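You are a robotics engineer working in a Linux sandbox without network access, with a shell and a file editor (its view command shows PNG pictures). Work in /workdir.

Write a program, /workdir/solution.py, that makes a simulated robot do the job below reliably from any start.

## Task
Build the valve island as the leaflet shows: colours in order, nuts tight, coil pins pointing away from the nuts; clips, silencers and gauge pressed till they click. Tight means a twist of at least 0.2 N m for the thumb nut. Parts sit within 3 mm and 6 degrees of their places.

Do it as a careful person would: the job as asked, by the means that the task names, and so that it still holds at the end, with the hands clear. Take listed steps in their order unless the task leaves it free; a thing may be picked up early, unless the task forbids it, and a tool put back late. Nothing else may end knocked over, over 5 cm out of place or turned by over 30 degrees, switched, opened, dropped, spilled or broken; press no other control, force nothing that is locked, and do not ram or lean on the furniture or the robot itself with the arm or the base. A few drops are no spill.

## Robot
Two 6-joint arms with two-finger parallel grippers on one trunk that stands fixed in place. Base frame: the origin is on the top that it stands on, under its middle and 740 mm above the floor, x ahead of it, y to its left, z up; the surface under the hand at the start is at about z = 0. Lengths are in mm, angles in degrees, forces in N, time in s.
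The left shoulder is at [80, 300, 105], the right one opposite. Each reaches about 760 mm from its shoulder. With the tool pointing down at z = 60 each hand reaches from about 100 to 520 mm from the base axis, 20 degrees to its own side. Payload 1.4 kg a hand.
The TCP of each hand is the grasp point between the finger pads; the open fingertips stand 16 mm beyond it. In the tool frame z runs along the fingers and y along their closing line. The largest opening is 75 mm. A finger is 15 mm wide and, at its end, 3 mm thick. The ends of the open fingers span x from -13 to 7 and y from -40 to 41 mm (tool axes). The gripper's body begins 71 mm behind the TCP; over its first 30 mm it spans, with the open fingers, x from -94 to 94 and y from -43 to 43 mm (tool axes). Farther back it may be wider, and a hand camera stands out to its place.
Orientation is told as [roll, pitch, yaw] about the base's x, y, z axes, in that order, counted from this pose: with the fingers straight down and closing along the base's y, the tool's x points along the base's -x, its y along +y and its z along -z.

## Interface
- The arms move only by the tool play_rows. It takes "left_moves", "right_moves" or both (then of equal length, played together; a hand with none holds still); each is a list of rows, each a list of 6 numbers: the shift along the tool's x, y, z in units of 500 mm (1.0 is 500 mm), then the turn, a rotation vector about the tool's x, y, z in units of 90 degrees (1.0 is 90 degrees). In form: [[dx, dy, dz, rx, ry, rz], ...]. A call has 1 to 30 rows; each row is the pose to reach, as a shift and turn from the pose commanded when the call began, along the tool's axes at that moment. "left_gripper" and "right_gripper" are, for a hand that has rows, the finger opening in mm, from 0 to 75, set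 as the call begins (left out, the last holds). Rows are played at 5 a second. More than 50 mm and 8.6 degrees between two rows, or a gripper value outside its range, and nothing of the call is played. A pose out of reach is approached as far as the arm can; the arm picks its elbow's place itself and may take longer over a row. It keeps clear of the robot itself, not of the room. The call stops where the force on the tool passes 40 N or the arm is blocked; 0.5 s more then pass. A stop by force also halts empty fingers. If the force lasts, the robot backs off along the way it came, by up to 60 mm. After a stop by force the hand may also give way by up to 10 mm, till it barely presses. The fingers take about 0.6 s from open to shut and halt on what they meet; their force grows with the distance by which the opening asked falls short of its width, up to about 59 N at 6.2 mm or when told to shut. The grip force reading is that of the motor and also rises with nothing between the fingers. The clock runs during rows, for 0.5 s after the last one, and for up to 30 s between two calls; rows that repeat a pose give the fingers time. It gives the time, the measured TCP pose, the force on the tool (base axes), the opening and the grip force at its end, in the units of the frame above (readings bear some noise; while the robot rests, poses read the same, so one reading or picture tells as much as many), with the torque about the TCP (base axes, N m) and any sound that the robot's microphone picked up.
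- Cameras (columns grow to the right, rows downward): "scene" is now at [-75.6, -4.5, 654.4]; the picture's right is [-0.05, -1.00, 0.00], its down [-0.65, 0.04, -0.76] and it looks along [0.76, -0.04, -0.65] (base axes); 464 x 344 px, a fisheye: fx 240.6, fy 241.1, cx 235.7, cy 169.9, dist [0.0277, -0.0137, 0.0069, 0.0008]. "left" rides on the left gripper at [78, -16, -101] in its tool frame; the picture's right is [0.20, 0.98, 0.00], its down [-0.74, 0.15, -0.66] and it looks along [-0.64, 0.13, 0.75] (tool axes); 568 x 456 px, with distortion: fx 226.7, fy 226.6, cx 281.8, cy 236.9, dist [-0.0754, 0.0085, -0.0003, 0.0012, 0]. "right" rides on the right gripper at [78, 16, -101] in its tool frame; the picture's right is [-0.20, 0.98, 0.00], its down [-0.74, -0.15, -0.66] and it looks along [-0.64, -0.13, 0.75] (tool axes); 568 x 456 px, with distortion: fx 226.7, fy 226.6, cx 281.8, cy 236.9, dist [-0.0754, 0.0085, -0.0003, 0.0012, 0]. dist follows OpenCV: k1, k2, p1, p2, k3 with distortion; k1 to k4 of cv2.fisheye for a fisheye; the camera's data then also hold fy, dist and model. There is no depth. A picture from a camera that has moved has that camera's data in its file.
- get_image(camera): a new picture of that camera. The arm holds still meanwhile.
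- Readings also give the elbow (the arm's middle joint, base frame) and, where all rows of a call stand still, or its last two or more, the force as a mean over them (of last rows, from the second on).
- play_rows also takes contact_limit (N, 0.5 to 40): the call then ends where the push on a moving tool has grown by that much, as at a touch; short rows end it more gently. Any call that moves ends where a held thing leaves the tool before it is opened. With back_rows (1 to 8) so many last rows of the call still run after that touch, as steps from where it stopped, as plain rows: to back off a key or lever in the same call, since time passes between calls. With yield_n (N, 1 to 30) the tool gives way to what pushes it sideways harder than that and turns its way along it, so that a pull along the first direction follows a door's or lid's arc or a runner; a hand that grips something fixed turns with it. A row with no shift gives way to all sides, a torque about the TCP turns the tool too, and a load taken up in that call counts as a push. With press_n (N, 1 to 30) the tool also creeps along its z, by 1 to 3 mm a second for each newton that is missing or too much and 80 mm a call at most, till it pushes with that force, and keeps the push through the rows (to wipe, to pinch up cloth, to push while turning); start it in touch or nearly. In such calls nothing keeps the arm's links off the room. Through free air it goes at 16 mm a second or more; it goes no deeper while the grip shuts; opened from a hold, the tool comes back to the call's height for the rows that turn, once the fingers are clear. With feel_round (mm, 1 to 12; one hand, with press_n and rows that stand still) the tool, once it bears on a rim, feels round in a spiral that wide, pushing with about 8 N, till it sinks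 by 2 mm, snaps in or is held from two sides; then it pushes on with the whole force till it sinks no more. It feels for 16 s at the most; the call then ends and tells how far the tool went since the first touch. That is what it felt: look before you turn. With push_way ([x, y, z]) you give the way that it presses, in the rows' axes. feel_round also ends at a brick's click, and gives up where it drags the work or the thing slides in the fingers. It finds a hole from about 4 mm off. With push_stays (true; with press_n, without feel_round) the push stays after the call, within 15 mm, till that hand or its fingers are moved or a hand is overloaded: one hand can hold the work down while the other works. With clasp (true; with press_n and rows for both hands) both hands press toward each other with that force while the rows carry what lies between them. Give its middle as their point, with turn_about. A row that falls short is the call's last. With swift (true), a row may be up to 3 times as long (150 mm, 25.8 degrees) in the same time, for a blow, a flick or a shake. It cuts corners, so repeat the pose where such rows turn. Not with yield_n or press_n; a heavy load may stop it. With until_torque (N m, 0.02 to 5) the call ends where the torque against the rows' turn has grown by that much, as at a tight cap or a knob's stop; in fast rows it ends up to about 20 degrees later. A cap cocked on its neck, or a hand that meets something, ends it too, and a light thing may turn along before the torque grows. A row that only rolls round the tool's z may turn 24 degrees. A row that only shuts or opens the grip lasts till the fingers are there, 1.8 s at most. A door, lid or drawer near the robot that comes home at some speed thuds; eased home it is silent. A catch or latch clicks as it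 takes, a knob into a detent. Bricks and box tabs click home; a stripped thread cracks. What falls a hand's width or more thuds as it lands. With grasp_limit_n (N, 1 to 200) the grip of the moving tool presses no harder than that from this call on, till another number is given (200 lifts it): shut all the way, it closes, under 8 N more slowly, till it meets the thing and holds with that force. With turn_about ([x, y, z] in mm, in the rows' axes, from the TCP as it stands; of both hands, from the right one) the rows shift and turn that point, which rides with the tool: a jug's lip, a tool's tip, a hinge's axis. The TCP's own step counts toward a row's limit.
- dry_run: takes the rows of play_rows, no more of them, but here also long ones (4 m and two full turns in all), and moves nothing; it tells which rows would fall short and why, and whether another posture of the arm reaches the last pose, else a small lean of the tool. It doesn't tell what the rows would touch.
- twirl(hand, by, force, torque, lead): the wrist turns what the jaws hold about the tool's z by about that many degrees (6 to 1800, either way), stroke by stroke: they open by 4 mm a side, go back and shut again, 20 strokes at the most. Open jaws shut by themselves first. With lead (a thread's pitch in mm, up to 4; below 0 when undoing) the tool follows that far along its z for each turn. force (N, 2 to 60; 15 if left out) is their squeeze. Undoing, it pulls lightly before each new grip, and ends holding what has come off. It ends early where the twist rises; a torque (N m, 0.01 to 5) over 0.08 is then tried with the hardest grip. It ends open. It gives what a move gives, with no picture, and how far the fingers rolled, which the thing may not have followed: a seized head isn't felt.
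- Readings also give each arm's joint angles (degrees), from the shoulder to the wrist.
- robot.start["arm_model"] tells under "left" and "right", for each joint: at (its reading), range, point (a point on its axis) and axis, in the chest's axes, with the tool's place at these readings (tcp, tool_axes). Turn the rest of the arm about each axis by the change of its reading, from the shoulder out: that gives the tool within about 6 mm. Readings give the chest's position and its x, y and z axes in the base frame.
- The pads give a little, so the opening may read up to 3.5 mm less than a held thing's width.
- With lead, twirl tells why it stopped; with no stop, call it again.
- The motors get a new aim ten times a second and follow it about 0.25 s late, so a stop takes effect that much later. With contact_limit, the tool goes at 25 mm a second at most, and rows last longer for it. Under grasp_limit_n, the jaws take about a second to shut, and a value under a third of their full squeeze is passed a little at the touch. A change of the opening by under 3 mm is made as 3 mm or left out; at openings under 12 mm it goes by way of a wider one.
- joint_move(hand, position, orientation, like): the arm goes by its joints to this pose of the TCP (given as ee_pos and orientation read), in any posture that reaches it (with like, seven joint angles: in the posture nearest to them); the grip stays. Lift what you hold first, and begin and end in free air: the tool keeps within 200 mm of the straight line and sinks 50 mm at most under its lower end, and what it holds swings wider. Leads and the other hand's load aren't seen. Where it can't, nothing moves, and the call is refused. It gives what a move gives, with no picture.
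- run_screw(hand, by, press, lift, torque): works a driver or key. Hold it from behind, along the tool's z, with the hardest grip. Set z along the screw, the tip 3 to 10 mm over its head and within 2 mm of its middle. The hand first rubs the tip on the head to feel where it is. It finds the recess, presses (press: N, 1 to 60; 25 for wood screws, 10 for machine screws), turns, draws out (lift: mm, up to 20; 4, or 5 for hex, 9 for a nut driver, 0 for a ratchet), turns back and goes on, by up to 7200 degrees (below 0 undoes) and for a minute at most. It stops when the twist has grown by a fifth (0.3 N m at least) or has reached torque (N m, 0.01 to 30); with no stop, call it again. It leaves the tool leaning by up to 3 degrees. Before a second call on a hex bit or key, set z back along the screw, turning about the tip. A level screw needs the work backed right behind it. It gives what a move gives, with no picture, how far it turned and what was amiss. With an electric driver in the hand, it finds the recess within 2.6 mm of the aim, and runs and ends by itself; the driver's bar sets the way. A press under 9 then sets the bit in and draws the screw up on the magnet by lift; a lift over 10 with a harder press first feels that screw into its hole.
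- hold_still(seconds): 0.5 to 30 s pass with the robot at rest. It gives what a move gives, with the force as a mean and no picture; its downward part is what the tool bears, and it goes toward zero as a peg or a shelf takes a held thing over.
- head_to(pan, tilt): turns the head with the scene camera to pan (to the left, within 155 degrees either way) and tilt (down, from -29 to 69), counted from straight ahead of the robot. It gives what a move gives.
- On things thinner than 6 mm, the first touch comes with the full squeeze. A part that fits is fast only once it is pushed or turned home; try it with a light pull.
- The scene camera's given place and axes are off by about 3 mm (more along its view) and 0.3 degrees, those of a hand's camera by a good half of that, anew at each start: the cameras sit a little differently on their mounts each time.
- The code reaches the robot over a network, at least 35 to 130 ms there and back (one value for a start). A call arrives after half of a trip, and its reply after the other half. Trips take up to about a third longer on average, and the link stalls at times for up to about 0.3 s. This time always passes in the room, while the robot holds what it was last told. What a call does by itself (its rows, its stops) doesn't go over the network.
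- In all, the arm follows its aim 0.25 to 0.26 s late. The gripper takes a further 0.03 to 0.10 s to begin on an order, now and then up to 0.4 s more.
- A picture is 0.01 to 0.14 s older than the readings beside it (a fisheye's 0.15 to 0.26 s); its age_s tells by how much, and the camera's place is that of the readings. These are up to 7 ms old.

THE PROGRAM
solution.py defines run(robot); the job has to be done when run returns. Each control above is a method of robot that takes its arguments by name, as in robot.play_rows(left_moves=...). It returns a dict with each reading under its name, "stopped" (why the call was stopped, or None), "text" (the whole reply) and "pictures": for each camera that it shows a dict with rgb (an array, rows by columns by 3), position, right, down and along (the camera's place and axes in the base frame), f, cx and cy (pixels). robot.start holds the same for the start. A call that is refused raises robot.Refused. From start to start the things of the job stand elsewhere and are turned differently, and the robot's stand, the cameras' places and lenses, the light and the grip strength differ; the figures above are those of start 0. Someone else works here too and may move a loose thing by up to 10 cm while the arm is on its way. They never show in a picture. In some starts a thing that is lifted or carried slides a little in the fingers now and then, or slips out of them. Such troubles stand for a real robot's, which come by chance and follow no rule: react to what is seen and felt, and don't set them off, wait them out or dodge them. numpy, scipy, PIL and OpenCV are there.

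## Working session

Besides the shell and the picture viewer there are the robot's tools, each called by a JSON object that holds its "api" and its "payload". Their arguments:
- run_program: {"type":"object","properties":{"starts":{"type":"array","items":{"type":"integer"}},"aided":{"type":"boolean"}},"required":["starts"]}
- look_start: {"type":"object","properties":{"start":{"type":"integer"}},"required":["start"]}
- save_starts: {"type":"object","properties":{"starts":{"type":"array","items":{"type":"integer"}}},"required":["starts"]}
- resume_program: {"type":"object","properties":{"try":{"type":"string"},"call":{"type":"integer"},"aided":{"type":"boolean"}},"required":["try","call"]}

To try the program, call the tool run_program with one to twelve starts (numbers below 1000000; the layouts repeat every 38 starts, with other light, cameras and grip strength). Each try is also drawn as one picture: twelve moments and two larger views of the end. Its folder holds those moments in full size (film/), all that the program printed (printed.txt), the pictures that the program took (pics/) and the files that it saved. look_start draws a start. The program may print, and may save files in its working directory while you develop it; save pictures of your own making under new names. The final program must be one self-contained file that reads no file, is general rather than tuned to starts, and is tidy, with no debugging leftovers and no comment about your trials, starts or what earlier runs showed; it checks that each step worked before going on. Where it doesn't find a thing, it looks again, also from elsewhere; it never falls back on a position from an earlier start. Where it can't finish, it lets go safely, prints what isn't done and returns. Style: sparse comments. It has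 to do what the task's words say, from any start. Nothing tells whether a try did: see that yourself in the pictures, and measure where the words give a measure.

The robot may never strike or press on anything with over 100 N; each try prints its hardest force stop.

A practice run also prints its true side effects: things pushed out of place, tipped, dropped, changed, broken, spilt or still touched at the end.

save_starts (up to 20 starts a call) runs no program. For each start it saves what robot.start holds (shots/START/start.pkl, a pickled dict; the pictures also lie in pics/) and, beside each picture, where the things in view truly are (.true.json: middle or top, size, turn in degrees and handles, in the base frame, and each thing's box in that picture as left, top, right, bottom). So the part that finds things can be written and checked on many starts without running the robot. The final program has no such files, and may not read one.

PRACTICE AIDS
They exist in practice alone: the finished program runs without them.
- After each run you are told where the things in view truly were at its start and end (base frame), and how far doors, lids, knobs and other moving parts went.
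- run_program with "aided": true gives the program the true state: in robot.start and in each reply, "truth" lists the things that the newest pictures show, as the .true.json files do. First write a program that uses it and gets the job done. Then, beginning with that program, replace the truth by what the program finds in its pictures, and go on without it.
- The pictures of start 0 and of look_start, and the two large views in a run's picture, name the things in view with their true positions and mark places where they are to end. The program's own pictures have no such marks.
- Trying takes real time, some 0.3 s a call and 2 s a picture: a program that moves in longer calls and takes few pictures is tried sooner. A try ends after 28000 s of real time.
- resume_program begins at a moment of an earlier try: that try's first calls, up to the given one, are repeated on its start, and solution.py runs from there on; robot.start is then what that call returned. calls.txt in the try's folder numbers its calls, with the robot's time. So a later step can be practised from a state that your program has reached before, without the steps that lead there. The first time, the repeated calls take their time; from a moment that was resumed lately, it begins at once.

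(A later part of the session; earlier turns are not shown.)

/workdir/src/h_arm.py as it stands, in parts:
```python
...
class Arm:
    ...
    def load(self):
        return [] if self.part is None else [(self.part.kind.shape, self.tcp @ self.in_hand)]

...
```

```bash
cd /workdir; cat src/c_parts.py src/e_kin.py src/f_bench.py; cat an20.py an55.py
```

```text
# ---------------------------------------------------------------- the kit

STATIONS = 114.9 - 54.0 * np.arange(4)
DECK, STUD_X, STUD_TOP, TUBE_X, TUBE_TOP = 32.0, -23.9, 76.2, 22.1, 100.5
PORTS = [(27.9, -92.0, BLUE), (-27.9, -92.0, BLUE), (0.0, -126.8, RED)]
PORT_TOP = 46.5


def manifold_shape():
    solids = [box((-44.5, 44.5), (-149.3, 149.3), (4, DECK), STEEL, MIRROR)]
    for y in STATIONS:
        solids += [box((-15.85, 14.15), (y - 15, y + 15), (DECK, DECK + 0.1), DARK),
                   rod((STUD_X, y, DECK), STUD_TOP - DECK, 3, MIRROR), rod((TUBE_X, y, DECK), 7.8, 3, MIRROR)]
        for d in (-10, 10):
            solids += [rod((-44.5, y + d, 14.4), 6.5, 7, BRASS, -EX, lines=False),
                       rod((-51, y + d, 14.4), 4.9, 5.8, BLUE, -EX)]
    solids.append(rod((0, -149.3, 16), 11, 7, BLUE, -EY, lines=False))
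    for x, y, paint in PORTS:
        less = float(paint == RED)
        solids += [rod((x, y, DECK), 11.9, 8.3 - less, BRASS), rod((x, y, DECK + 11.9), 2.6, 7.9 - less, paint),
                   rod((x, y, PORT_TOP), 0.1, 3.8 - less, HOLE)]
    return Shape(solids)


def valve_shape(paint):
    labels = [box((-20, 20.8), sorted((16 * s, 16.1 * s)), (11, 24), WHITE) for s in (-1, 1)]
    return Shape([box((-38, 38), (-16, 16), (0, 30), paint, MIRROR if paint == STEEL else paint),
                  rod((TUBE_X, 0, 30), 38.5, 4.9, MIRROR), rod((STUD_X, 0, 30), 0.1, 3.15, HOLE),
                  rod((-1.5, 8.7, 30), 0.3, 2.7, YELLOW), *labels], 1.8)


def coil_shape(paint):
    pins = [box((19.8, 29.2), (y - 0.4, y + 0.4), (9, 15.3), STEEL) for y in (-5.6, 5.6)]
    return Shape([box((-15, 17), (-14, 14), (0, 30), paint), box((17, 19.8), (-10, 10), (4, 25.6), paint),
                  rod((0, 0, 30), 0.1, 5.25, HOLE), rod((0, 0, 0), 0.1, 5.25, HOLE, -EZ), *pins,
                  box((19.8, 29.2), (-3.1, 3.1), (21.6, 22.4), STEEL),
                  box((-15.1, -15), (-11, 11), (12, 23.5), WHITE)], 1.5)


MANIFOLD = manifold_shape()
NUT = Shape([rod((0, 0, 0), 6.4, 7, BRASS), rod((0, 0, 6.4), 11.2, 13, BRASS), rod((0, 0, 17.9), 0.1, 3.1, HOLE),
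             rod((0, 0, 0), 0.1, 3.1, HOLE, -EZ)], 1.5)
CLIP = Shape([rod((0, 0, 0), 13.3, 10, YELLOW), rod((0, 0, 0), 0.1, 5, HOLE, -EZ)], 1.5)
SILENCER = Shape([rod((0, 0, 0), 13.2, 4, DARK), rod((0, 0, 13.2), 7.3, 9, DARK), rod((0, 0, 20.5), 26.5, 8.8, WHITE)],
                 1.5)
GAUGE = Shape([rod((0, 0, 0), 14, 3, BRASS), rod((0, 0, 14), 11, 7, BRASS), rod((0, 0, 25), 18.4, 21, DARK),
               rod((0, 0, 43.5), 0.1, 18.7, WHITE)], 1.8)
LEAFLET = Shape([box((0, 1), (-210.5, 210.5), (0, 300), WHITE)], 8)
LEAFLET_FOOT, LEAFLET_LEAN = Shape([box((0, 184), (-212, 212), (-4, 0), STEEL)], 8), ry(30)
RAIL = Shape([box((-15, 15), (-78, 78), (0, 19), WHITE), box((-11, 11), (-92, 92), (0, 2), WHITE)]
             + [rod((0, y, 19), 0.1, 4 if y else 3, HOLE) for y in (-62, 0, 62)], 3)
STAND = Shape([rod((0, 0, 0), 25, 52, DARK), rod((0, 0, 0), 520, 24, DARK, ry(-12)[:3, 2])]
              + [box((22, 98), (y - 102, y + 102), (0, 8), DARK) for y in (-300, 300)]
              + [rod((60, y, 0), 135, 40, DARK) for y in (-300, 300)], 40)


class Kind:
    """A sort of part. rests: how it can lie, the usual ways first.

    holds: (point, closing line, width, depth in the fingers); the first closing line is the one to fit it by.
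    """

    def __init__(self, name, shape, paint, turned, tips, usual, holds):
        self.name, self.shape, self.paint, self.turned, self.usual, self.holds = name, shape, paint, turned, usual, holds
        self.rests = []
        for tip in tips:
            spots = apply(tip, shape.rims[:, 0])
            middle = (spots.min(0) + spots.max(0)) / 2
            self.rests.append(shift(-middle[0], -middle[1], -spots[:, 2].min()) @ tip)

    def yaws(self, rest, step):
        return [0] if self.turned and abs(self.rests[rest][2, 2]) > 0.9 else range(0, 360, step)


def valve_kind(name, paint):
    return Kind(name + ' valve', valve_shape(paint), paint, False, [rx(0), rx(90), rx(-90), ry(90), ry(-90)], 1,
                [((0, 0, 15), EY, 32, 7), ((-18, 0, 15), EY, 32, 7), ((TUBE_X, 0, 50), EX, 9.8, 8)])


def coil_kind(name, paint):
    return Kind(name + ' coil', coil_shape(paint), paint, False, [rx(0), rx(90), rx(-90), ry(-90), rx(180)], 1,
                [((0, 0, 16), EY, 28, 7), ((1, 0, 15), EZ, 30, 7), ((7.1, 0, 14), EX, 44.2, 7)])


VALVES = {name: valve_kind(name, paint) for name, paint in (('blue', BLUE), ('silver', STEEL), ('red', RED))}
COILS = {name: coil_kind(name, paint) for name, paint in (('black', DARK), ('green', GREEN))}
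THUMB_NUT = Kind('thumb nut', NUT, BRASS, True, [rx(0), ry(90), rx(180), ry(47)], 1,
                 [((0, 0, 12), EY, 26, 9), ((0, 0, 8), EY, 26, 10)])
COIL_CLIP = Kind('clip', CLIP, YELLOW, True, [rx(0), ry(90), rx(180)], 1,
                 [((0, 0, 9), EY, 20, 10), ((0, 0, 4), EY, 20, 11)])
PLUG_SILENCER = Kind('silencer', SILENCER, WHITE, True, [ry(90), rx(0), rx(180)], 1,
                     [((0, 0, 33), EY, 17.6, 10.5), ((0, 0, 23.5), EZ, 47, 10.5)])
PLUG_GAUGE = Kind('gauge', GAUGE, DARK, True, [rx(0), ry(90), rx(180), ry(54)], 2, [((0, 0, 33), EY, 42, 8)])
KINDS = [*VALVES.values(), *COILS.values(), THUMB_NUT, COIL_CLIP, PLUG_SILENCER, PLUG_GAUGE]


class Seat:
    """A part's place on the manifold. travel: how far it slides on. mouth: its point that meets first."""

    def __init__(self, kind, where, spot, travel, mouth=(0, 0, 0), leans=(-65, 40)):
        self.kind, self.name, self.pose, self.travel = kind, f'{kind.name} {where}', shift(*spot), travel
        self.mouth, self.leans, self.island = mouth, leans, None


def leaflet_steps():
    """The seats in the leaflet's order, each with the island as it is by then, and the finished island."""
    stations = [(f'on station {k + 1}', y) for k, y in enumerate(STATIONS)]
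    seats = [Seat(VALVES[colour], where, (0, y, DECK), STUD_TOP - DECK, (STUD_X, 0, 0))
             for colour, (where, y) in zip(('blue', 'silver', 'red', 'silver'), stations)]
    seats += [Seat(THUMB_NUT, where, (STUD_X, y, 62), STUD_TOP - 62, leans=(0, 0)) for where, y in stations]
    seats += [Seat(COILS[colour], where, (TUBE_X, y, 62), TUBE_TOP - 62)
              for colour, (where, y) in zip(('black', 'green', 'green', 'black'), stations)]
    seats += [Seat(COIL_CLIP, where, (TUBE_X, y, 92), TUBE_TOP - 92) for where, y in stations]
    seats += [Seat(PLUG_GAUGE if paint == RED else PLUG_SILENCER, f'in port {k + 1}', (x, y, PORT_TOP - 13), 13)
              for k, (x, y, paint) in enumerate(PORTS)]
    island = MANIFOLD
    for seat in seats:
        seat.island = island
        island = Shape(island.solids + [placed(seat.pose, solid) for solid in seat.kind.shape.solids])
    return seats, island


SEATS, FINISHED = leaflet_steps()

TIP = 14.3


def finger_piece(side, width, *levels):
    """A piece of a finger between two levels, each (z, back x, front x, inner y, outer y)."""
    return block([(level[1 + i], side * (width / 2 + level[3 + j]), level[0])
                  for i in (0, 1) for j in (0, 1) for level in levels], DARK)


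@functools.lru_cache(maxsize=64)
def fingers(width):
    """The fingers as the hand's camera sees them."""
    rib = [(-62.3, -1.7, 6.3, 0, 25.2), (-54.5, -1.7, 6.3, 0, 25.2), (-12.3, -1.7, 6.3, 0, 7.6),
           (TIP, -1.7, 6.3, 0, 2.85)]
    plate = [(-34.1, -47.8, -1.7, 2, 5), (TIP, -6.6, -1.7, 0, 2.85)]
    return Shape([finger_piece(side, width, *pair) for side in (-1, 1) for pair in (*zip(rib, rib[1:]), plate)], 3)


@functools.lru_cache(maxsize=64)
def finger_screen(width):
    """All that the fingers may hide."""
    levels = [(-72, -94, 7.5, 0, 27), (-54.5, -78, 7, 0, 26), (-12.3, -29.5, 6.6, 0, 8), (TIP + 0.3, -6.9, 6.6, 0, 3.2)]
    return Shape([finger_piece(side, width, *pair) for side in (-1, 1) for pair in zip(levels, levels[1:])], 20)


# ---------------------------------------------------------------- arm geometry

DOWN = np.diag([-1.0, 1.0, -1.0, 1.0])
TOOL = DOWN @ shift(44.0, 0.0, 166.3)
AXES = (2, 1, 1, 1, 0, 2)
LINKS = np.array([(0, 0, 0), (20, 0, 0), (0, 0, 264), (-60, 0, 245), (0, 0, -74), (0, 0, 0)])
LOWEST, HIGHEST = np.array([-148, -88, 24, -88, -82, -118.0]), np.array([148, 118, 172, 88, 82, 118.0])


def chain(base, q):
    """The frames of the six joints and of the TCP."""
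    steps = (shift(base) @ rz(q[0]), shift(20, 0) @ ry(q[1]), shift(0, 0, 264) @ ry(q[2]),
             shift(-60, 0, 245) @ ry(q[3] - 180), shift(0, 0, -74) @ rx(q[4]), rz(q[5]), TOOL)
    return list(itertools.accumulate(steps, np.matmul))


def jacobian(frames):
    """Shift (mm) and turn (degrees) of the TCP in base axes, for a degree at each joint."""
    axes = np.array([f[:3, k] for f, k in zip(frames, AXES)])
    arms = frames[6][:3, 3] - np.array([f[:3, 3] for f in frames[:6]])
    return np.r_[np.radians(np.cross(axes, arms)).T, axes.T]


def solve_joints(base, T):
    """Joint angles for one TCP pose or many; nan where it is too far."""
    x, y, z = np.moveaxis(T[..., :3, :] @ (-44.0, 0.0, -166.3, 1.0) - base, -1, 0)
    heading, R = np.arctan2(y, x), np.moveaxis(T[..., :3, :3] * (-1, 1, -1), (-2, -1), (0, 1))
    ahead, left = np.cos(heading) * R[0] + np.sin(heading) * R[1], np.cos(heading) * R[1] - np.sin(heading) * R[0]
    pitch = np.arctan2(ahead[2], R[2, 2])
    out, up = np.hypot(x, y) - 20 + 74 * np.sin(pitch), z + 74 * np.cos(pitch)
    fore = np.hypot(60, 245)
    cosine = (out * out + up * up - 264 ** 2 - fore ** 2) / (2 * 264 * fore)
    bend = np.arccos(np.where(np.abs(cosine) <= 1, cosine, np.nan))
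    lean = np.arctan2(out, up) - np.arctan2(fore * np.sin(bend), 264 + fore * cosine)
    elbow = bend + np.arctan2(60, 245)
    return np.degrees(np.stack([heading, lean, elbow, pitch + np.pi - lean - elbow, -np.arcsin(np.clip(left[2], -1, 1)),
                                np.arctan2(left[0], left[1])], -1))


def pose_from(position, orientation):
    T = shift(position)
    T[:3, :3] = Rotation.from_euler('xyz', orientation, degrees=True).as_matrix()
    return T @ DOWN


def orientation_of(T):
    return Rotation.from_matrix((T @ DOWN)[:3, :3]).as_euler('xyz', degrees=True).tolist()


# ---------------------------------------------------------------- the bench

CELL, PLAN_X, PLAN_Y = 3.0, np.arange(-150, 800, 3.0), np.arange(-950, 950, 3.0)
SPOTS = np.array(list(itertools.product(range(-25, 700, 25), range(-900, 901, 25), [0.0])))


def plan_view(view, z):
    """The picture as seen from above at height z (rows along x), and where it has data."""
    points = np.stack([*np.meshgrid(PLAN_X, PLAN_Y, indexing='ij'), np.full((len(PLAN_X), len(PLAN_Y)), z)], -1)
    pixels = view.pixels(points)
    return sample(view.rgb, pixels), view.inside(pixels)


def guess_poses(view, shape, z, yaws, count=3):
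    """Likely poses of a shape that lies flat, from its look at height z."""
    plan = tone(plan_view(view, z)[0]).astype(np.float32)
    half = int(shape.radius / CELL) + 8
    grid = (np.stack(np.mgrid[-half:half + 1, -half:half + 1], -1) * CELL).reshape(-1, 2)
    eye = np.array([0, 0, 1e4])
    paint = shape.cast(eye, unit(np.c_[grid, np.full(len(grid), z)] - eye))[1].reshape(2 * half + 1, -1)
    look = tone(PAINT[np.where(paint == MIRROR, STEEL, paint)]).astype(np.float32)
    plan = cv2.copyMakeBorder(plan, half, half, half, half, cv2.BORDER_REPLICATE)
    found = []
    for yaw in yaws:
        turned = cv2.warpAffine(look, cv2.getRotationMatrix2D((half, half), float(yaw), 1), look.shape[:2],
                                borderMode=cv2.BORDER_REPLICATE)
        rows, columns = (np.flatnonzero((norm(turned - turned[0, 0], axis=2) > 0.05).any(k)) for k in (1, 0))
        a, b = max(rows[0] - 8, 0), max(columns[0] - 8, 0)
        match = cv2.matchTemplate(plan[a:plan.shape[0] - a, b:plan.shape[1] - b],
                                  turned[a:len(turned) - a, b:len(turned) - b], cv2.TM_CCOEFF_NORMED)
        for _ in range(count):
            _, score, _, (j, i) = cv2.minMaxLoc(match)
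            found.append((score, shift(PLAN_X[i], PLAN_Y[j]) @ rz(yaw)))
            cv2.circle(match, (j, i), 8, -1, -1)
    return [pose for _, pose in sorted(found, key=lambda f: -f[0])[:2 * count]]


def find_manifold(view):
    fits = [Fit(view, MANIFOLD, pose, [15, 15, 1, 0.1, 0.1, 5], reaches=(4, 3, 2, 1.5, 1.5))
            for pose in guess_poses(view, MANIFOLD, DECK, range(-30, 31, 5))]
    return max(fits, key=lambda fit: fit.score)


def mat_colour(view):
    """The mat's colour: the commonest green in the picture."""
    tones = tone(view.rgb[view.blind == 0])
    green = (tones[:, 1] < -0.12) & (tones[:, 2] < -0.03) & (tones[:, 0] > 2.2)
    return np.median(view.rgb[view.blind == 0][green], 0) if green.sum() > 500 else PAINT[MAT]


def find_mat(views):
    """The mat's bounds along x and y."""
    mat = 0
    for view in views:
        plan, known = plan_view(view, 0.0)
        mat = mat + known * (norm((tone(plan) - tone(mat_colour(view)))[..., 1:], axis=2) < 0.13)
    mat = cv2.morphologyEx((mat > 0).astype(np.uint8), cv2.MORPH_OPEN, np.ones((5, 5)))
    rows, columns = (np.flatnonzero(mat.sum(k) > 40) for k in (1, 0))
    return np.array([PLAN_X[rows[[0, -1]]], PLAN_Y[columns[[0, -1]]]])


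def find_leaflet(view, manifold):
    spread = spread_about(inv(LEAFLET_LEAN), (25, 25, 1, 0.3, 0.7, 3))
    fits = [Fit(view, LEAFLET, manifold @ shift(x, y, 4) @ LEAFLET_LEAN, spread, reaches=(6, 4, 3, 2))
            for x in (150, 180) for y in range(-120, 121, 30)]
    return max(fits, key=lambda fit: fit.score)


def find_rail(view):
    fits = [Fit(view, RAIL, pose @ shift(0, y), [12, 12, 1, 0.1, 0.1, 5], reaches=(3, 2, 1.5))
            for pose in guess_poses(view, RAIL, 19.0, range(-10, 11, 5)) for y in (-16, 0, 16)]
    return max(fits, key=lambda fit: fit.score)
from an14 import *
Ms=pickle.load(open('man38.pkl','rb'))
class R0:
    def __init__(s,n): s.start=load(n)
lean=lambda s:round(np.degrees(np.arcsin(s.tool[2,0])))
def setup(n,cls=Handler):
    W=cls(R0(n)); v=W.scene(); W.origin=Ms[n]; W.furnish([v]); W.furniture[1:]=[(RAIL,Ms[n]@shift(116,-280))]; W.unseen*=0
    W.mat=np.array([[-40,Ms[n][0,3]+390],[Ms[n][1,3]-598,Ms[n][1,3]+598]])
    W.take_stock(v); T=[Part(KN[NAME[a]],0,P) for a,P in truth(n)]
    for t in T:
        if t.kind is PLUG_SILENCER: t.pose=shift(*t.centre[:2])@rz(bearing(t.pose[:3,2]))@t.kind.rests[0]
    W.loose=T+[p for p in W.loose if p.quality>.5 and all(norm(p.centre-t.centre)>35 for t in T)]
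    for a in W.arms: a.park=W.parking(a,45); a.reading=a.park.copy()
    return W
class Dry(Handler):
    s=''
    def travel(W,arm,q,opening=None,settle=False):
        Router(W,arm,(opening or arm.opening) if arm.part is None else arm.width).route(arm.q,q); arm.reading=q-arm.fault(q)
    def search(W,kind,around=None): raise Unfinished('-')
    def inspect(W,arm,part,like):
        arm.picture=lambda:None; W.look_at(arm,part.centre,like)
        for p in W.loose: p.seen_by=None
        part.seen_by=arm
    def pick(W,part,st,rough):
        arm=st.arm; W.travel(arm,arm.solve(shift(0,0,LIFT)@st.tool),st.opening); W.loose.remove(part); arm.part,arm.in_hand,arm.width=part,inv(st.grip),st.width
        W.s+=f'{arm.name[0]}{lean(st)}'+(f'ROUGH{part.centre[:2].round()}'.replace(' ','') if rough else '')+(f'W{st.width:.0f}' if st.width!=part.kind.holds[0][2] else ''); return True
    def lay_down(W,st,rest):
        arm=st.arm; W.travel(arm,arm.solve(shift(0,0,LIFT)@st.tool)); W.loose.append(Part(arm.part.kind,rest,st.part_pose)); arm.part=None; arm.opening=st.opening; W.s+='+'
if __name__=='__main__':
  for n in map(int,sys.argv[1:]):
    t0=time.time(); W=setup(n,Dry); out=[]
    try: W.clear_ahead(SEATS[0])
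    except Trouble as e: W.s+='!'+str(e).replace(' ','_')
    if W.s: out.append('ASIDE:'+W.s)
    for k,seat in enumerate(SEATS):
        W.s=''; W.island=seat.island
        try:
            st=W.fetch(seat); W.travel(st.arm,st.arm.solve(shift(0,0,seat.travel+8)@st.tool)); st.arm.opening=st.opening
        except Unfinished: W.s+='-'
        except Trouble as e:
            W.s+='!'+str(e).replace(' ','_'); P=[p for p in W.loose if p.kind is seat.kind]
            if P: W.s+=str(P[0].centre[:2].round()).replace(' ',''); W.loose.remove(P[0])
        for a in W.arms: a.part=None
        if W.s and any(c in W.s for c in ('!','ROUGH','W')) or W.s.count('+')>1: out.append(f'{k}:'+W.s)
        if any(Router(W,a,a.opening).space(a.q,Router(W,a,75).low)<-3 for a in W.arms):
            for a in W.arms: a.reading=a.park.copy()
    print(n,'%.0fs'%(time.time()-t0),' '.join(out),flush=True)
"""synthetic hard places"""
from an20 import *
D=pickle.load(open('lay.pkl','rb'))
def bare(n):
    W=Dry(R0(n)); M=W.origin=D[n][0]; W.furniture=[(LEAFLET,D[n][1]),(RAIL,M@shift(114,-280))]; W.unseen*=0
    W.mat=np.array([[-40,M[0,3]+390],[M[1,3]-598,M[1,3]+598]])
    for a in W.arms: a.park=W.parking(a,45); a.reading=a.park.copy()
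    return W
def sample_case(seed):
    rng=np.random.default_rng(seed); n=int(rng.integers(38)); W=bare(n); si=int(rng.choice([3,3,7,11,11,15,16,17,17,18,18])); kind=SEATS[si].kind
    B=W.bodies(); rooms=[Room(hull(*b)) for b in (B[0],B[1],B[3],B[4])]; mode=rng.integers(3)
    while 1:
        x,y=rng.uniform(0,645),W.origin[1,3]+rng.uniform(-490,490); rest=int(rng.integers(kind.usual))
        if x<60 and rng.random()<.8: continue
        p=Part(kind,rest,shift(x,y)@rz(rng.uniform(0,360))@kind.rests[rest]); pts=apply(p.pose,kind.shape.rims[::2,0])*(1,1,0)+2*EZ
        d=np.array([r.distances(pts).min() for r in rooms]); r=min(norm([x-60,y-300]),norm([x-60,y+300]))
        if (d>(14,5,12,17)).all() and r<630 and norm([x,y])>130 and (r<150,r>500,d[[0,2,3]].min()<45)[mode]: return W,n,si,p,d,r
def trial(seed):
    W,n,si,p,d,r=sample_case(seed); seat=SEATS[si]; W.loose=[p]; c=p.centre; yaw=bearing(p.pose[:3,2 if abs(p.pose[2,2])<.9 else 0]); t0=time.time(); ok=True
    try:
        W.clear_ahead(SEATS[0]); W.s+='|'; W.island=seat.island
        st=W.fetch(seat); W.travel(st.arm,st.arm.solve(shift(0,0,seat.travel+8)@st.tool))
    except (Trouble,Unfinished) as e: W.s+=' !'+str(e); ok=False
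    print('ok ' if ok else 'BAD',seed,'n',n,'M',W.origin[:2,3].round(),si,p.kind.name,'r%d'%p.rest,c[:2].round(),'yaw %.0f'%yaw,'d',d.round(),'r %.0f'%r,W.s,'%.0fs'%(time.time()-t0),flush=True)
if __name__=='__main__':
    a=sys.argv[1:]
    for seed in (range(int(a[1]),int(a[2])) if a[0]=='r' else map(int,a)): trial(seed)
```

```bash
cd /workdir; mkdir -p logs; (python an20.py $(seq 0 2 37) > logs/a20_even.txt 2>&1 &) ; (python an20.py $(seq 1 2 37) > logs/a20_odd.txt 2>&1 &) ; python - <<'E'
import pickle
for s in (1,4,5,6,7):
    log,notes=pickle.load(open(f'/workdir/runs/013_start{s}/log.pkl','rb'))
    n=[x for x in notes if x[1]=='seat']
    print(s,[(l[0],round(l[3],2)) for l in n[0][3]['loose']].__len__(), [(l[0],round(l[3],2),l[2][:2,3].round().tolist()) for l in n[-1][3]['loose']])
    del log,notes
E
cat src/i_detect.py
```

```text
1 22 [(8, np.float64(0.76), [457.0, 114.0]), (1, np.float64(0.73), [579.0, -177.0]), (8, np.float64(0.41), [23.0, 41.0]), (1, np.float64(0.59), [9.0, 18.0]), (1, np.float64(0.51), [625.0, 210.0]), (1, np.float64(0.56), [574.0, 245.0]), (8, np.float64(0.3), [-5.0, -34.0]), (1, np.float64(0.46), [15.0, -7.0])]
4 22 [(1, np.float64(0.59), [593.0, -37.0]), (3, np.float64(0.4), [163.0, -332.0]), (3, np.float64(0.31), [127.0, -291.0]), (8, np.float64(0.25), [215.0, -376.0]), (8, np.float64(0.41), [-5.0, -35.0]), (8, np.float64(0.75), [350.0, -125.0]), (1, np.float64(0.45), [625.0, -32.0]), (1, np.float64(0.43), [553.0, -21.0])]
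5 24 [(1, np.float64(0.37), [536.0, 130.0]), (1, np.float64(0.29), [534.0, -52.0]), (1, np.float64(0.36), [625.0, 156.0]), (1, np.float64(0.49), [667.0, 133.0]), (1, np.float64(0.41), [541.0, 175.0]), (7, np.float64(0.41), [-30.0, 75.0]), (3, np.float64(0.51), [23.0, 100.0]), (1, np.float64(0.45), [136.0, -264.0]), (8, np.float64(0.79), [280.0, -303.0]), (1, np.float64(0.44), [664.0, -231.0]), (1, np.float64(0.5), [591.0, -216.0]), (1, np.float64(0.49), [665.0, -149.0]), (1, np.float64(0.42), [663.0, -196.0]), (1, np.float64(0.62), [627.0, -232.0]), (1, np.float64(0.49), [397.0, -181.0]), (1, np.float64(0.66), [-2.0, 19.0]), (7, np.float64(0.3), [-47.0, 52.0])]
6 21 [(7, np.float64(0.44), [498.0, -412.0]), (3, np.float64(0.35), [-15.0, 57.0]), (1, np.float64(0.4), [619.0, -389.0]), (1, np.float64(0.35), [676.0, -290.0]), (1, np.float64(0.55), [699.0, -366.0]), (1, np.float64(0.32), [689.0, -228.0]), (1, np.float64(0.42), [641.0, -379.0]), (1, np.float64(0.55), [587.0, -391.0]), (8, np.float64(0.81), [556.0, -466.0]), (3, np.float64(0.33), [197.0, -493.0]), (8, np.float64(0.2), [70.0, -283.0]), (1, np.float64(0.39), [132.0, -324.0]), (3, np.float64(0.42), [125.0, -304.0]), (3, np.float64(0.33), [190.0, -467.0]), (1, np.float64(0.56), [25.0, -4.0]), (1, np.float64(0.6), [-6.0, -61.0]), (8, np.float64(0.24), [-53.0, -54.0])]
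7 22 [(7, np.float64(0.33), [430.0, -252.0]), (1, np.float64(0.57), [591.0, -235.0]), (1, np.float64(0.4), [634.0, 161.0]), (1, np.float64(0.32), [540.0, 157.0]), (3, np.float64(0.26), [-10.0, -71.0]), (8, np.float64(0.43), [10.0, -398.0]), (8, np.float64(0.74), [67.0, -155.0])]


# ---------------------------------------------------------------- finding loose parts

# paint, share, mean tone and its deviations, once the mat has been brought to its usual colour
TONES = np.array([
    (MAT, 1.0, 2.72, -0.325, -0.22, 0.10, 0.025, 0.02), (MAT, 0.15, 2.52, -0.31, -0.22, 0.10, 0.04, 0.03),
    (STEEL, 0.8, 2.90, -0.11, -0.115, 0.12, 0.035, 0.03), (STEEL, 0.2, 2.60, -0.15, -0.14, 0.15, 0.06, 0.04),
    (DARK, 0.6, 2.30, -0.12, -0.10, 0.15, 0.06, 0.04), (DARK, 0.4, 2.10, -0.24, -0.18, 0.15, 0.08, 0.06),
    (RED, 1.0, 2.55, 0.55, -0.18, 0.20, 0.20, 0.05), (BLUE, 1.0, 2.55, -0.48, 0.28, 0.20, 0.06, 0.12),
    (GREEN, 0.85, 2.54, -0.70, -0.45, 0.18, 0.10, 0.055), (GREEN, 0.15, 2.75, -0.50, -0.34, 0.08, 0.06, 0.04),
    (YELLOW, 0.5, 2.85, 0.02, -1.00, 0.07, 0.05, 0.28), (YELLOW, 0.35, 2.58, -0.05, -0.95, 0.10, 0.07, 0.28),
    (YELLOW, 0.15, 3.02, -0.08, -0.35, 0.06, 0.04, 0.20), (BRASS, 0.45, 2.70, 0.04, -0.65, 0.08, 0.04, 0.10),
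    (BRASS, 0.4, 2.45, -0.10, -0.63, 0.09, 0.07, 0.12), (BRASS, 0.15, 2.93, -0.04, -0.40, 0.09, 0.05, 0.20),
    (WHITE, 0.55, 2.98, -0.10, -0.11, 0.10, 0.035, 0.03), (WHITE, 0.45, 2.65, -0.16, -0.15, 0.13, 0.05, 0.04),
    (MIRROR, 0.6, 2.57, -0.30, -0.22, 0.10, 0.05, 0.035), (MIRROR, 0.4, 2.70, -0.13, -0.13, 0.25, 0.06, 0.05),
    (HOLE, 1.0, 2.05, -0.25, -0.30, 0.20, 0.40, 0.30)], np.float32)
GRAIN = 2.0


def paint_gains(tones):
    """For each paint, how much better it explains a pixel than bare mat does, from -1 to 1."""
    squares = (((tones[..., None, :] - TONES[:, 2:5]) / TONES[:, 5:]) ** 2).sum(-1)
    odds = TONES[:, 1] / TONES[:, 5:].prod(1) / (1 + squares / 6) ** 4.5
    odds = odds @ (TONES[:, :1] == np.arange(len(PAINT))).astype(np.float32)
    fitness = np.log(0.05 + odds / odds.max(-1, keepdims=True))
    return (fitness - fitness[..., :1]) / 3


def patch_points(centre, ray, rows, columns):
    right = unit(np.cross(ray, EZ + 1e-4 * EX))
    down = np.cross(ray, right)
    i, j = np.mgrid[-rows:rows + 1, -columns:columns + 1] * GRAIN
    return centre + i[..., None] * down + j[..., None] * right


@functools.lru_cache(maxsize=None)
def template(kind, rest, yaw, slope, distance):
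    """The paints of a part seen from the -x side: which they are, and a mask for each."""
    pose, ray = rz(yaw) @ kind.rests[rest], ry(slope)[:3, 0]
    centre, half = apply(pose, kind.shape.middle), int(kind.shape.radius * 1.1 / GRAIN) + 1
    eye = centre - distance * ray
    points = patch_points(centre, ray, half, half)
    paint = cast([(kind.shape, pose)], eye, unit(points.reshape(-1, 3) - eye))[1].reshape(points.shape[:2])
    a, b = (int(half - np.abs(k - half).max()) for k in np.nonzero(paint))
    paint = paint[a:len(paint) - a, b:len(paint) - b]
    paints = np.unique(paint[paint > 0])
    return paints, (paint[..., None] == paints).astype(np.float32), centre


class Part:
    def __init__(self, kind, rest, pose, quality=1.0, distance=0.0):
        self.kind, self.rest, self.pose, self.quality, self.distance = kind, rest, pose, quality, distance
        self.trust, self.seen_by, self.failures = quality, None, 0

    @property
    def body(self):
        return self.kind.shape, self.pose

    @property
    def centre(self):
        return apply(self.pose, self.kind.shape.middle)


def spread_about(T, deviations):
    """Covariance in a body's own axes, from deviations along the axes of T (given in the body's frame)."""
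    A = np.zeros((6, 6))
    A[:3, :3] = A[3:, 3:] = T[:3, :3]
    A[:3, 3:] = np.radians(np.cross(T[:3, 3], T[:3, :3].T).T)
    return A @ np.diag(np.square(deviations)) @ A.T


def lying_spread(kind, pose, along, up, tilt, yaw):
    """Covariance, in its own axes, of a part that lies on the bench."""
    return spread_about(inv(pose) @ shift(apply(pose, kind.shape.middle)), (along, along, up, tilt, tilt, yaw))


class Finder:
    """Explains what isn't mat in a view by parts. screens: bodies that are known and may hide things."""

    def __init__(self, view, screens, bounds, reach):
        self.view, self.screens, self.eye = view, screens, view.pose[:3, 3]
        self.rgb = (view.rgb * (PAINT[MAT] / mat_colour(view))).astype(np.float32)
        grid = np.stack(np.meshgrid(*(np.arange(1, n, 3) for n in view.size)), -1)
        spots = view.at_height(grid, 0.0)
        clear = ((spots[:, :2] > bounds[:, 0] + 8) & (spots[:, :2] < bounds[:, 1] - 8)).all(1)
        clear &= norm(spots - self.eye, axis=1) < reach
        clear[clear] = cast(screens, self.eye, unit(spots[clear] - self.eye))[2] < 0
        clear = cv2.resize(clear.reshape(grid.shape[:2]).astype(np.uint8), None, fx=3, fy=3, interpolation=0)
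        clear = np.pad(clear, (0, 3), 'edge')[:view.size[1], :view.size[0]]
        self.clear = cv2.erode(clear, np.ones((5, 5) if view.fisheye else (9, 9))) * (view.blind == 0)
        self.clear[self.rgb.max(2) < 4] = 0
        off = tone(cv2.GaussianBlur(self.rgb, None, 0.6)) - tone(PAINT[MAT])
        self.odd = ((norm(off[..., 1:], axis=2) > 0.12) | (off[..., 0] < -0.36)).astype(np.uint8)

    def sees(self, part):
        """The share of a part that would be in plain sight."""
        pixels = self.view.pixels(apply(part.pose, part.kind.shape.rims[::4, 0]))
        return float((self.view.inside(pixels) & (nearest(self.clear, pixels) > 0)).mean())

    def parts(self, kinds, near=None, within=np.inf, any_way=False):
        found, free = [], self.clear.copy()
        count, labels = cv2.connectedComponents(cv2.dilate(self.odd * free, np.ones((3, 3))))
        for label in range(1, count):
            blob = (labels == label).astype(np.uint8)
            for _ in range(4):
                pixels = np.argwhere(cv2.erode(blob * self.odd * free, np.ones((2, 2))))[:, ::-1]
                if len(pixels) < 4:
                    break
                spots = self.view.at_height(pixels[::len(pixels) // 200 + 1], 12.0)
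                area = len(pixels) * (norm(spots.mean(0) - self.eye) / self.view.focus[0]) ** 2
                if area < 50 or (near is not None and norm(spots[:, :2] - near[:2], axis=1).min() > within):
                    break
                part = self.explain(spots, blob, free, kinds, any_way)
                if part is None:
                    break
                found.append(part)
                free *= 1 - self.cover(part)
        return found

    def cover(self, part):
        mask = np.zeros_like(self.clear)
        for solid in part.kind.shape.solids:
            outline = self.view.pixels(apply(part.pose, solid['spots']))
            cv2.fillConvexPoly(mask, cv2.convexHull(np.rint(outline).astype(np.int32)), 1)
        return cv2.dilate(mask, np.ones((3, 3) if self.view.fisheye else (7, 7)))

    def explain(self, spots, blob, free, kinds, any_way):
        centre = np.median(spots, 0)
        ray, distance = unit(centre - self.eye), norm(centre - self.eye)
        half = int(min(norm(spots - centre, axis=1).max() + 62, 150) / GRAIN)
        points = patch_points(centre, ray, half, half)
        pixels = self.view.pixels(points)
        known = self.view.inside(pixels, 1) & (nearest(free, pixels) > 0)
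        gains = paint_gains(tone(sample(self.rgb, pixels))) * known[..., None]
        own = nearest(cv2.dilate(blob, np.ones((5, 5))), pixels) > 0
        gains = np.where(own[..., None], gains, np.minimum(gains, 0.1)).astype(np.float32)
        amounts = np.maximum(gains[own], 0).sum(0)
        kinds = [k for k in kinds if amounts[k.paint] > 0.2 * amounts.max()]
        angles = int(round(angle(ray, ray * (1, 1, 0)) / 10)) * 10, 200 if distance < 270 else 380 if distance < 550 else 800
        worth, best, closely = 0.0, None, any_way and not self.view.fisheye
        for unusual in (False, True):
            guesses, more = [], []
            for kind, rest in ((k, r) for k in kinds for r in range(len(k.rests)) if (r >= k.usual) == unusual):
                found = self.match(kind, rest, gains, points, bearing(ray), angles)
                guesses += found[:1] + [f for f in found if abs(wrap(f[1] - found[0][1])) > 60][:2]
                more += found * bool(closely and best and kind is best.kind and kind.turned)
            guesses = sorted(guesses, key=lambda guess: -guess[0])[:9 if unusual else 5] + more
            score, part = max((self.judge(*guess[2:], gains, points, known) for guess in guesses),
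                              key=lambda j: j[0] * (j[1].quality if unusual else 1), default=(0.0, None))
            if score > 0 and (best is None or (0.93 if closely else 0.8) * score * part.quality > worth * best.quality):
                worth, best = score, part
            if not any_way and (self.view.fisheye or best and best.quality > 0.55):
                break
        return best if worth > 12 and best.quality > 0.2 else None

    def match(self, kind, rest, gains, points, heading, angles):
        """The likeliest place of a part for each yaw, the best first."""
        found = []
        for yaw in kind.yaws(rest, 20):
            paints, masks, centre = template(kind, rest, yaw, *angles)
            scores = cv2.matchTemplate(np.ascontiguousarray(gains[..., paints[:4]]),
                                       np.ascontiguousarray(masks[..., :4]), cv2.TM_CCORR)
            _, score, _, (j, i) = cv2.minMaxLoc(scores)
            way = points[i + len(masks) // 2, j + masks.shape[1] // 2] - self.eye
            spot = self.eye + way * (centre[2] - self.eye[2]) / min(way[2], -1.0)
            found.append((score, yaw, kind, rest, shift(spot[0], spot[1]) @ rz(heading + yaw) @ kind.rests[rest]))
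        return sorted(found, key=lambda f: -f[0])

    def judge(self, kind, rest, pose, gains, points, known):
        reaches = (2, 1.5, 1.5) if self.view.fisheye else (6, 4, 3, 2)
        fit = Fit(self.view, kind.shape, pose, lying_spread(kind, pose, 6, 1.5, 0.5, 12), self.screens, reaches)
        paint = cast([(kind.shape, fit.pose)], self.eye, unit(points.reshape(-1, 3) - self.eye))[1]
        cells = np.flatnonzero(paint)
        score = gains.reshape(len(paint), -1)[cells, paint[cells]].sum()
        telling = paint[cells] != MIRROR
        shown = known.ravel()[cells][telling].sum()
        quality = min(score / (shown + 0.25 * (telling.sum() - shown) + 1), 1.0) * np.sqrt(fit.score)
        part = Part(kind, rest, fit.pose, quality, norm(fit.pose[:3, 3] - self.eye))
        return score * (0.5 + 0.5 * fit.score), part
```

```bash
cd /workdir; for s in 0 1 2 3 4 5 6 7; do echo "--- $s"; grep -E "TROUBLE|heard.*thud|CRASH" runs/013_start$s/trace.txt | cut -c1-150 | head -12; done; cat logs/a20_*.txt
```

```text
--- 0
1995 #1092 TROUBLE no silencer could be picked up fetch
2030 #1106 TROUBLE the silencer in port 2 could not be gripped again take_again
2277 #1148 TROUBLE no silencer could be picked up fetch
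2476 #1191 TROUBLE no silencer could be picked up fetch
2634 #1225 TROUBLE no silencer could be picked up fetch
2771 #1251 TROUBLE no silencer could be picked up fetch
2935 #1277 TROUBLE no silencer could be picked up fetch
3093 #1303 TROUBLE no silencer could be picked up fetch
3093 #1303 TROUBLE no silencer could be picked up mount
--- 1
380 #600 TROUBLE the right arm fell short heed<play<follow<travel<grasp
417 #682 TROUBLE the right arm fell short heed<play<follow<travel<grasp
--- 2
1143 #5816 TROUBLE no silver valve could be picked up fetch
2078 #11922 TROUBLE no silver valve could be picked up fetch
2212 #12659 TROUBLE the left hand gets no view look_at<inspect
2226 #13026 TROUBLE the left hand gets no view look_at<inspect
2291 #13394 TROUBLE the left hand gets no view look_at<inspect
2358 #13762 TROUBLE the left hand gets no view look_at<inspect
2424 #14130 TROUBLE the left hand gets no view look_at<inspect
2491 #14498 TROUBLE the left hand gets no view look_at<inspect
2491 #14498 TROUBLE the left hand gets no view mount
--- 3
--- 4
1150 #726 TROUBLE the left arm fell short heed<play<follow<travel<grasp
1186 #758 TROUBLE the left arm fell short heed<play<follow<travel<grasp
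1222 #790 TROUBLE the left arm fell short heed<play<follow<travel<grasp
2127 #1428 TROUBLE the gauge in port 3 does not go in enter
--- 5
772 #391 TROUBLE stopped in row 5 (left hand): the held thing left the tool;  heed<play<follow<travel<enter
810 #409 TROUBLE no free way for the left arm route<travel<enter
--- 6
1982 #1222 TROUBLE the right arm fell short heed<play<follow<lay_down
2076 #1296 TROUBLE the right arm fell short heed<play<follow<grasp
2196 #1368 TROUBLE the right arm fell short heed<play<press
2198 #1370 TROUBLE the right arm fell short heed<play<follow<rise<let_go<release<fit
--- 7
803 #442 TROUBLE the thumb nut on station 3 is not in the fingers turn
1948 #1532 TROUBLE the right arm fell short heed<play<follow<travel<lay_downgrep: runs/013_start3/trace.txt: No such file or directory
```

```bash
cd /workdir; grep -n -B12 -A28 "^772 #391 TROUBLE" runs/013_start5/trace.txt | cut -c1-170; echo; grep -n -B10 -A14 "^803 #442 TROUBLE" runs/013_start7/trace.txt | cut -c1-200
```

```text
70-592 #327   m 0.82 0.90 [0.7 0.7 14.3] was [0.7 0.1 14.5] slid [0.0 0.0 -0.0]
71-596 #330   m 0.84 0.89 [0.6 0.3 5.4] was [0.7 0.0 5.8] slid [0.1 -0.2 -0.0]
72-596 #330   sweep [-160.1 71.9] -0.08
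73-749 #379   rolls 2/1 2/1:9 1/3 2/2:10 2/4 2/-0:13 0/4 2/-1:13 1/5 2/0:12 2/6 2/1:13 2/5 2/-1:12 1/5 3/-0:14 1/7 2/2:12 1/6 2/1:13 2/1:15 2/1:29
74-749 #379   tight True 0.13 [24, 27, 34, 32, 32, 33, 33, 41, 39, 42, 42, 45, 47, 49] by 16.1
75-751 #382  on 0.84 [0.5 -0.2 -1.0 0.6 -0.1 0.0]
76-751 #382 DONE thumb nut on station 2 cpu 146
77-751 #382 == 6 thumb nut on station 3
78-758 #385  inspect left thumb nut [440.0 71.5] ['thumb nut r0 0.83', 'thumb nut r0 0.89']
79-768 #389  grasp ok left lean 0 w 24.8 26 48  fit 0.83 [2.6 1.8 -1.1] off [-0.1 0.0 -2.6]
80-769 #390  enter left lean 0 42
81-772 #391   > stopped in row 5 (left hand): the held thing left the tool; the commanded pose i
82:772 #391 TROUBLE stopped in row 5 (left hand): the held thing left the tool;  heed<play<follow<travel<enter
83-772 #391  +recover 
84-773 #393  jump left
85-784 #396  +relocate 
86-787 #399  +look_on thumb nut
87-791 #400  jump right
88-794 #402  on 0.85 None
89-797 #404  on 0.82 None
90-809 #408  grasp ok left lean 0 w 24.7 26 48  fit 0.74 [2.1 3.2 -1.7] off [0.5 0.0 -0.8]
91-810 #409  enter left lean 0 42
92-810 #409 TROUBLE no free way for the left arm route<travel<enter
93-810 #409  +recover 
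94-815 #411  +put_away left
95-832 #418  laid [125.1 74.5] 0
96-842 #420  +relocate 
97-845 #423  +look_on thumb nut
98-851 #425  on 0.85 None
99-855 #427  on 0.83 None
100-858 #430  inspect right thumb nut [125.1 74.5] ['thumb nut r0 0.90']
101-872 #434  grasp ok right lean 0 w 24.7 26 48  fit 0.85 [-2.1 2.1 0.9] off [0.0 0.0 -0.3]
102-873 #435  enter right lean 0 42
103-882 #438   m 0.84 0.91 [-1.2 -1.6 32.6] was [-0.4 -0.8 29.7] slid [-1.4 2.9 0.8]
104-886 #440   m 0.85 0.88 [1.7 0.5 19.2] was [1.0 1.1 19.2] slid [0.3 -0.5 -0.4]
105-890 #443   m 0.84 0.88 [0.6 -0.2 5.5] was [1.4 -0.2 5.0] slid [-0.2 0.3 0.0]
106-890 #443   sweep [-71.9 164.1] 0.07
107-1027 #488   rolls 0/3 0/1:9 1/3 1/2:15 1/3 1/2:11 1/2 0/1:12 1/2 1/1:12 1/3 1/2:11 0/2 0/1:11 0/4 1/-2:11 1/5 0/0:8 0/4 1/1:15 1/1:14 2/1:20
108-1027 #488   tight False 0.11 [21, 24, 25, 26, 26, 25, 25, 30, 30, 32, 30, 39, 35, 38, 39] by 18.5
109-1036 #496   rolls 1/0:23
110-1036 #496   tight True 0.11 [26, 32, 38, 39, 44, 51] by 6.0

72-752 #420  on 0.81 [0.3 -0.0 -0.3 -0.0 -0.0 0.0]
73-752 #420 DONE thumb nut on station 2 cpu 134
74-752 #420 == 6 thumb nut on station 3
75-756 #422  inspect left thumb nut [321.5 157.8] ['thumb nut r0 0.94']
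76-768 #427  grasp ok left lean 0 w 24.6 26 48  fit 0.84 [-1.0 0.9 -0.6] off [0.6 -0.0 1.8]
77-769 #428  enter left lean 0 42
78-778 #431   m 0.76 0.76 [-1.0 0.3 29.6] was [-0.8 0.0 30.4] slid [-0.5 0.4 -3.3]
79-782 #433   m 0.74 0.79 [1.8 0.7 20.4] was [0.2 0.3 20.4] slid [0.0 0.0 -0.5]
80-789 #437   m 0.72 0.86 [0.4 -0.0 6.0] was [-0.4 -0.2 7.1] slid [0.4 0.0 -2.9]
81-789 #437   sweep [-169.1 -93.1] -165.1
82:803 #442 TROUBLE the thumb nut on station 3 is not in the fingers turn
83-806 #444  +recover 
84-813 #445  +relocate 
85-815 #448  +look_on thumb nut
86-822 #450  on 0.81 [0.7 0.3 5.2 -0.2 0.6 0.0]
87-822 #450  +take_again thumb nut
88-836 #456  grasp ok right lean 0 w 24.8 26 48  fit 0.86 [-0.6 -0.2 -0.2] off [0.4 0.0 -0.9]
89-836 #457   m 0.79 0.86 [0.5 -0.3 5.7] was [1.1 -0.5 4.6] slid [-0.3 1.0 -3.6]
90-836 #457   sweep [-73.8 162.2] 150.2
91-941 #490   rolls 2/2 1/1:6 1/2 1/2:12 0/1 1/1:10 1/5 1/1:11 0/2 1/1:10 1/3 1/3:8 1/1 0/1:10 2/1:9 1/1:9 2/1:9 1/1:10 1/0 0/0:10 1/0:8 2/1:8 3/1:9 3/0:7
92-941 #490   tight False 0.10 [11, 14, 12, 8] by 5.5
93-963 #501   rolls 1/2 1/1:10 2/1:10 1/2:10 2/2:11 1/1:10
94-963 #501   tight False 0.10 [10, 8, 12, 10] by 5.3
95-987 #515   rolls 1/0 0/0:8 1/0:8 2/0:12 3/0:14 0/0:31
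96-987 #515   tight True 0.10 [28, 33, 35, 38, 43, 45] by 6.2
```

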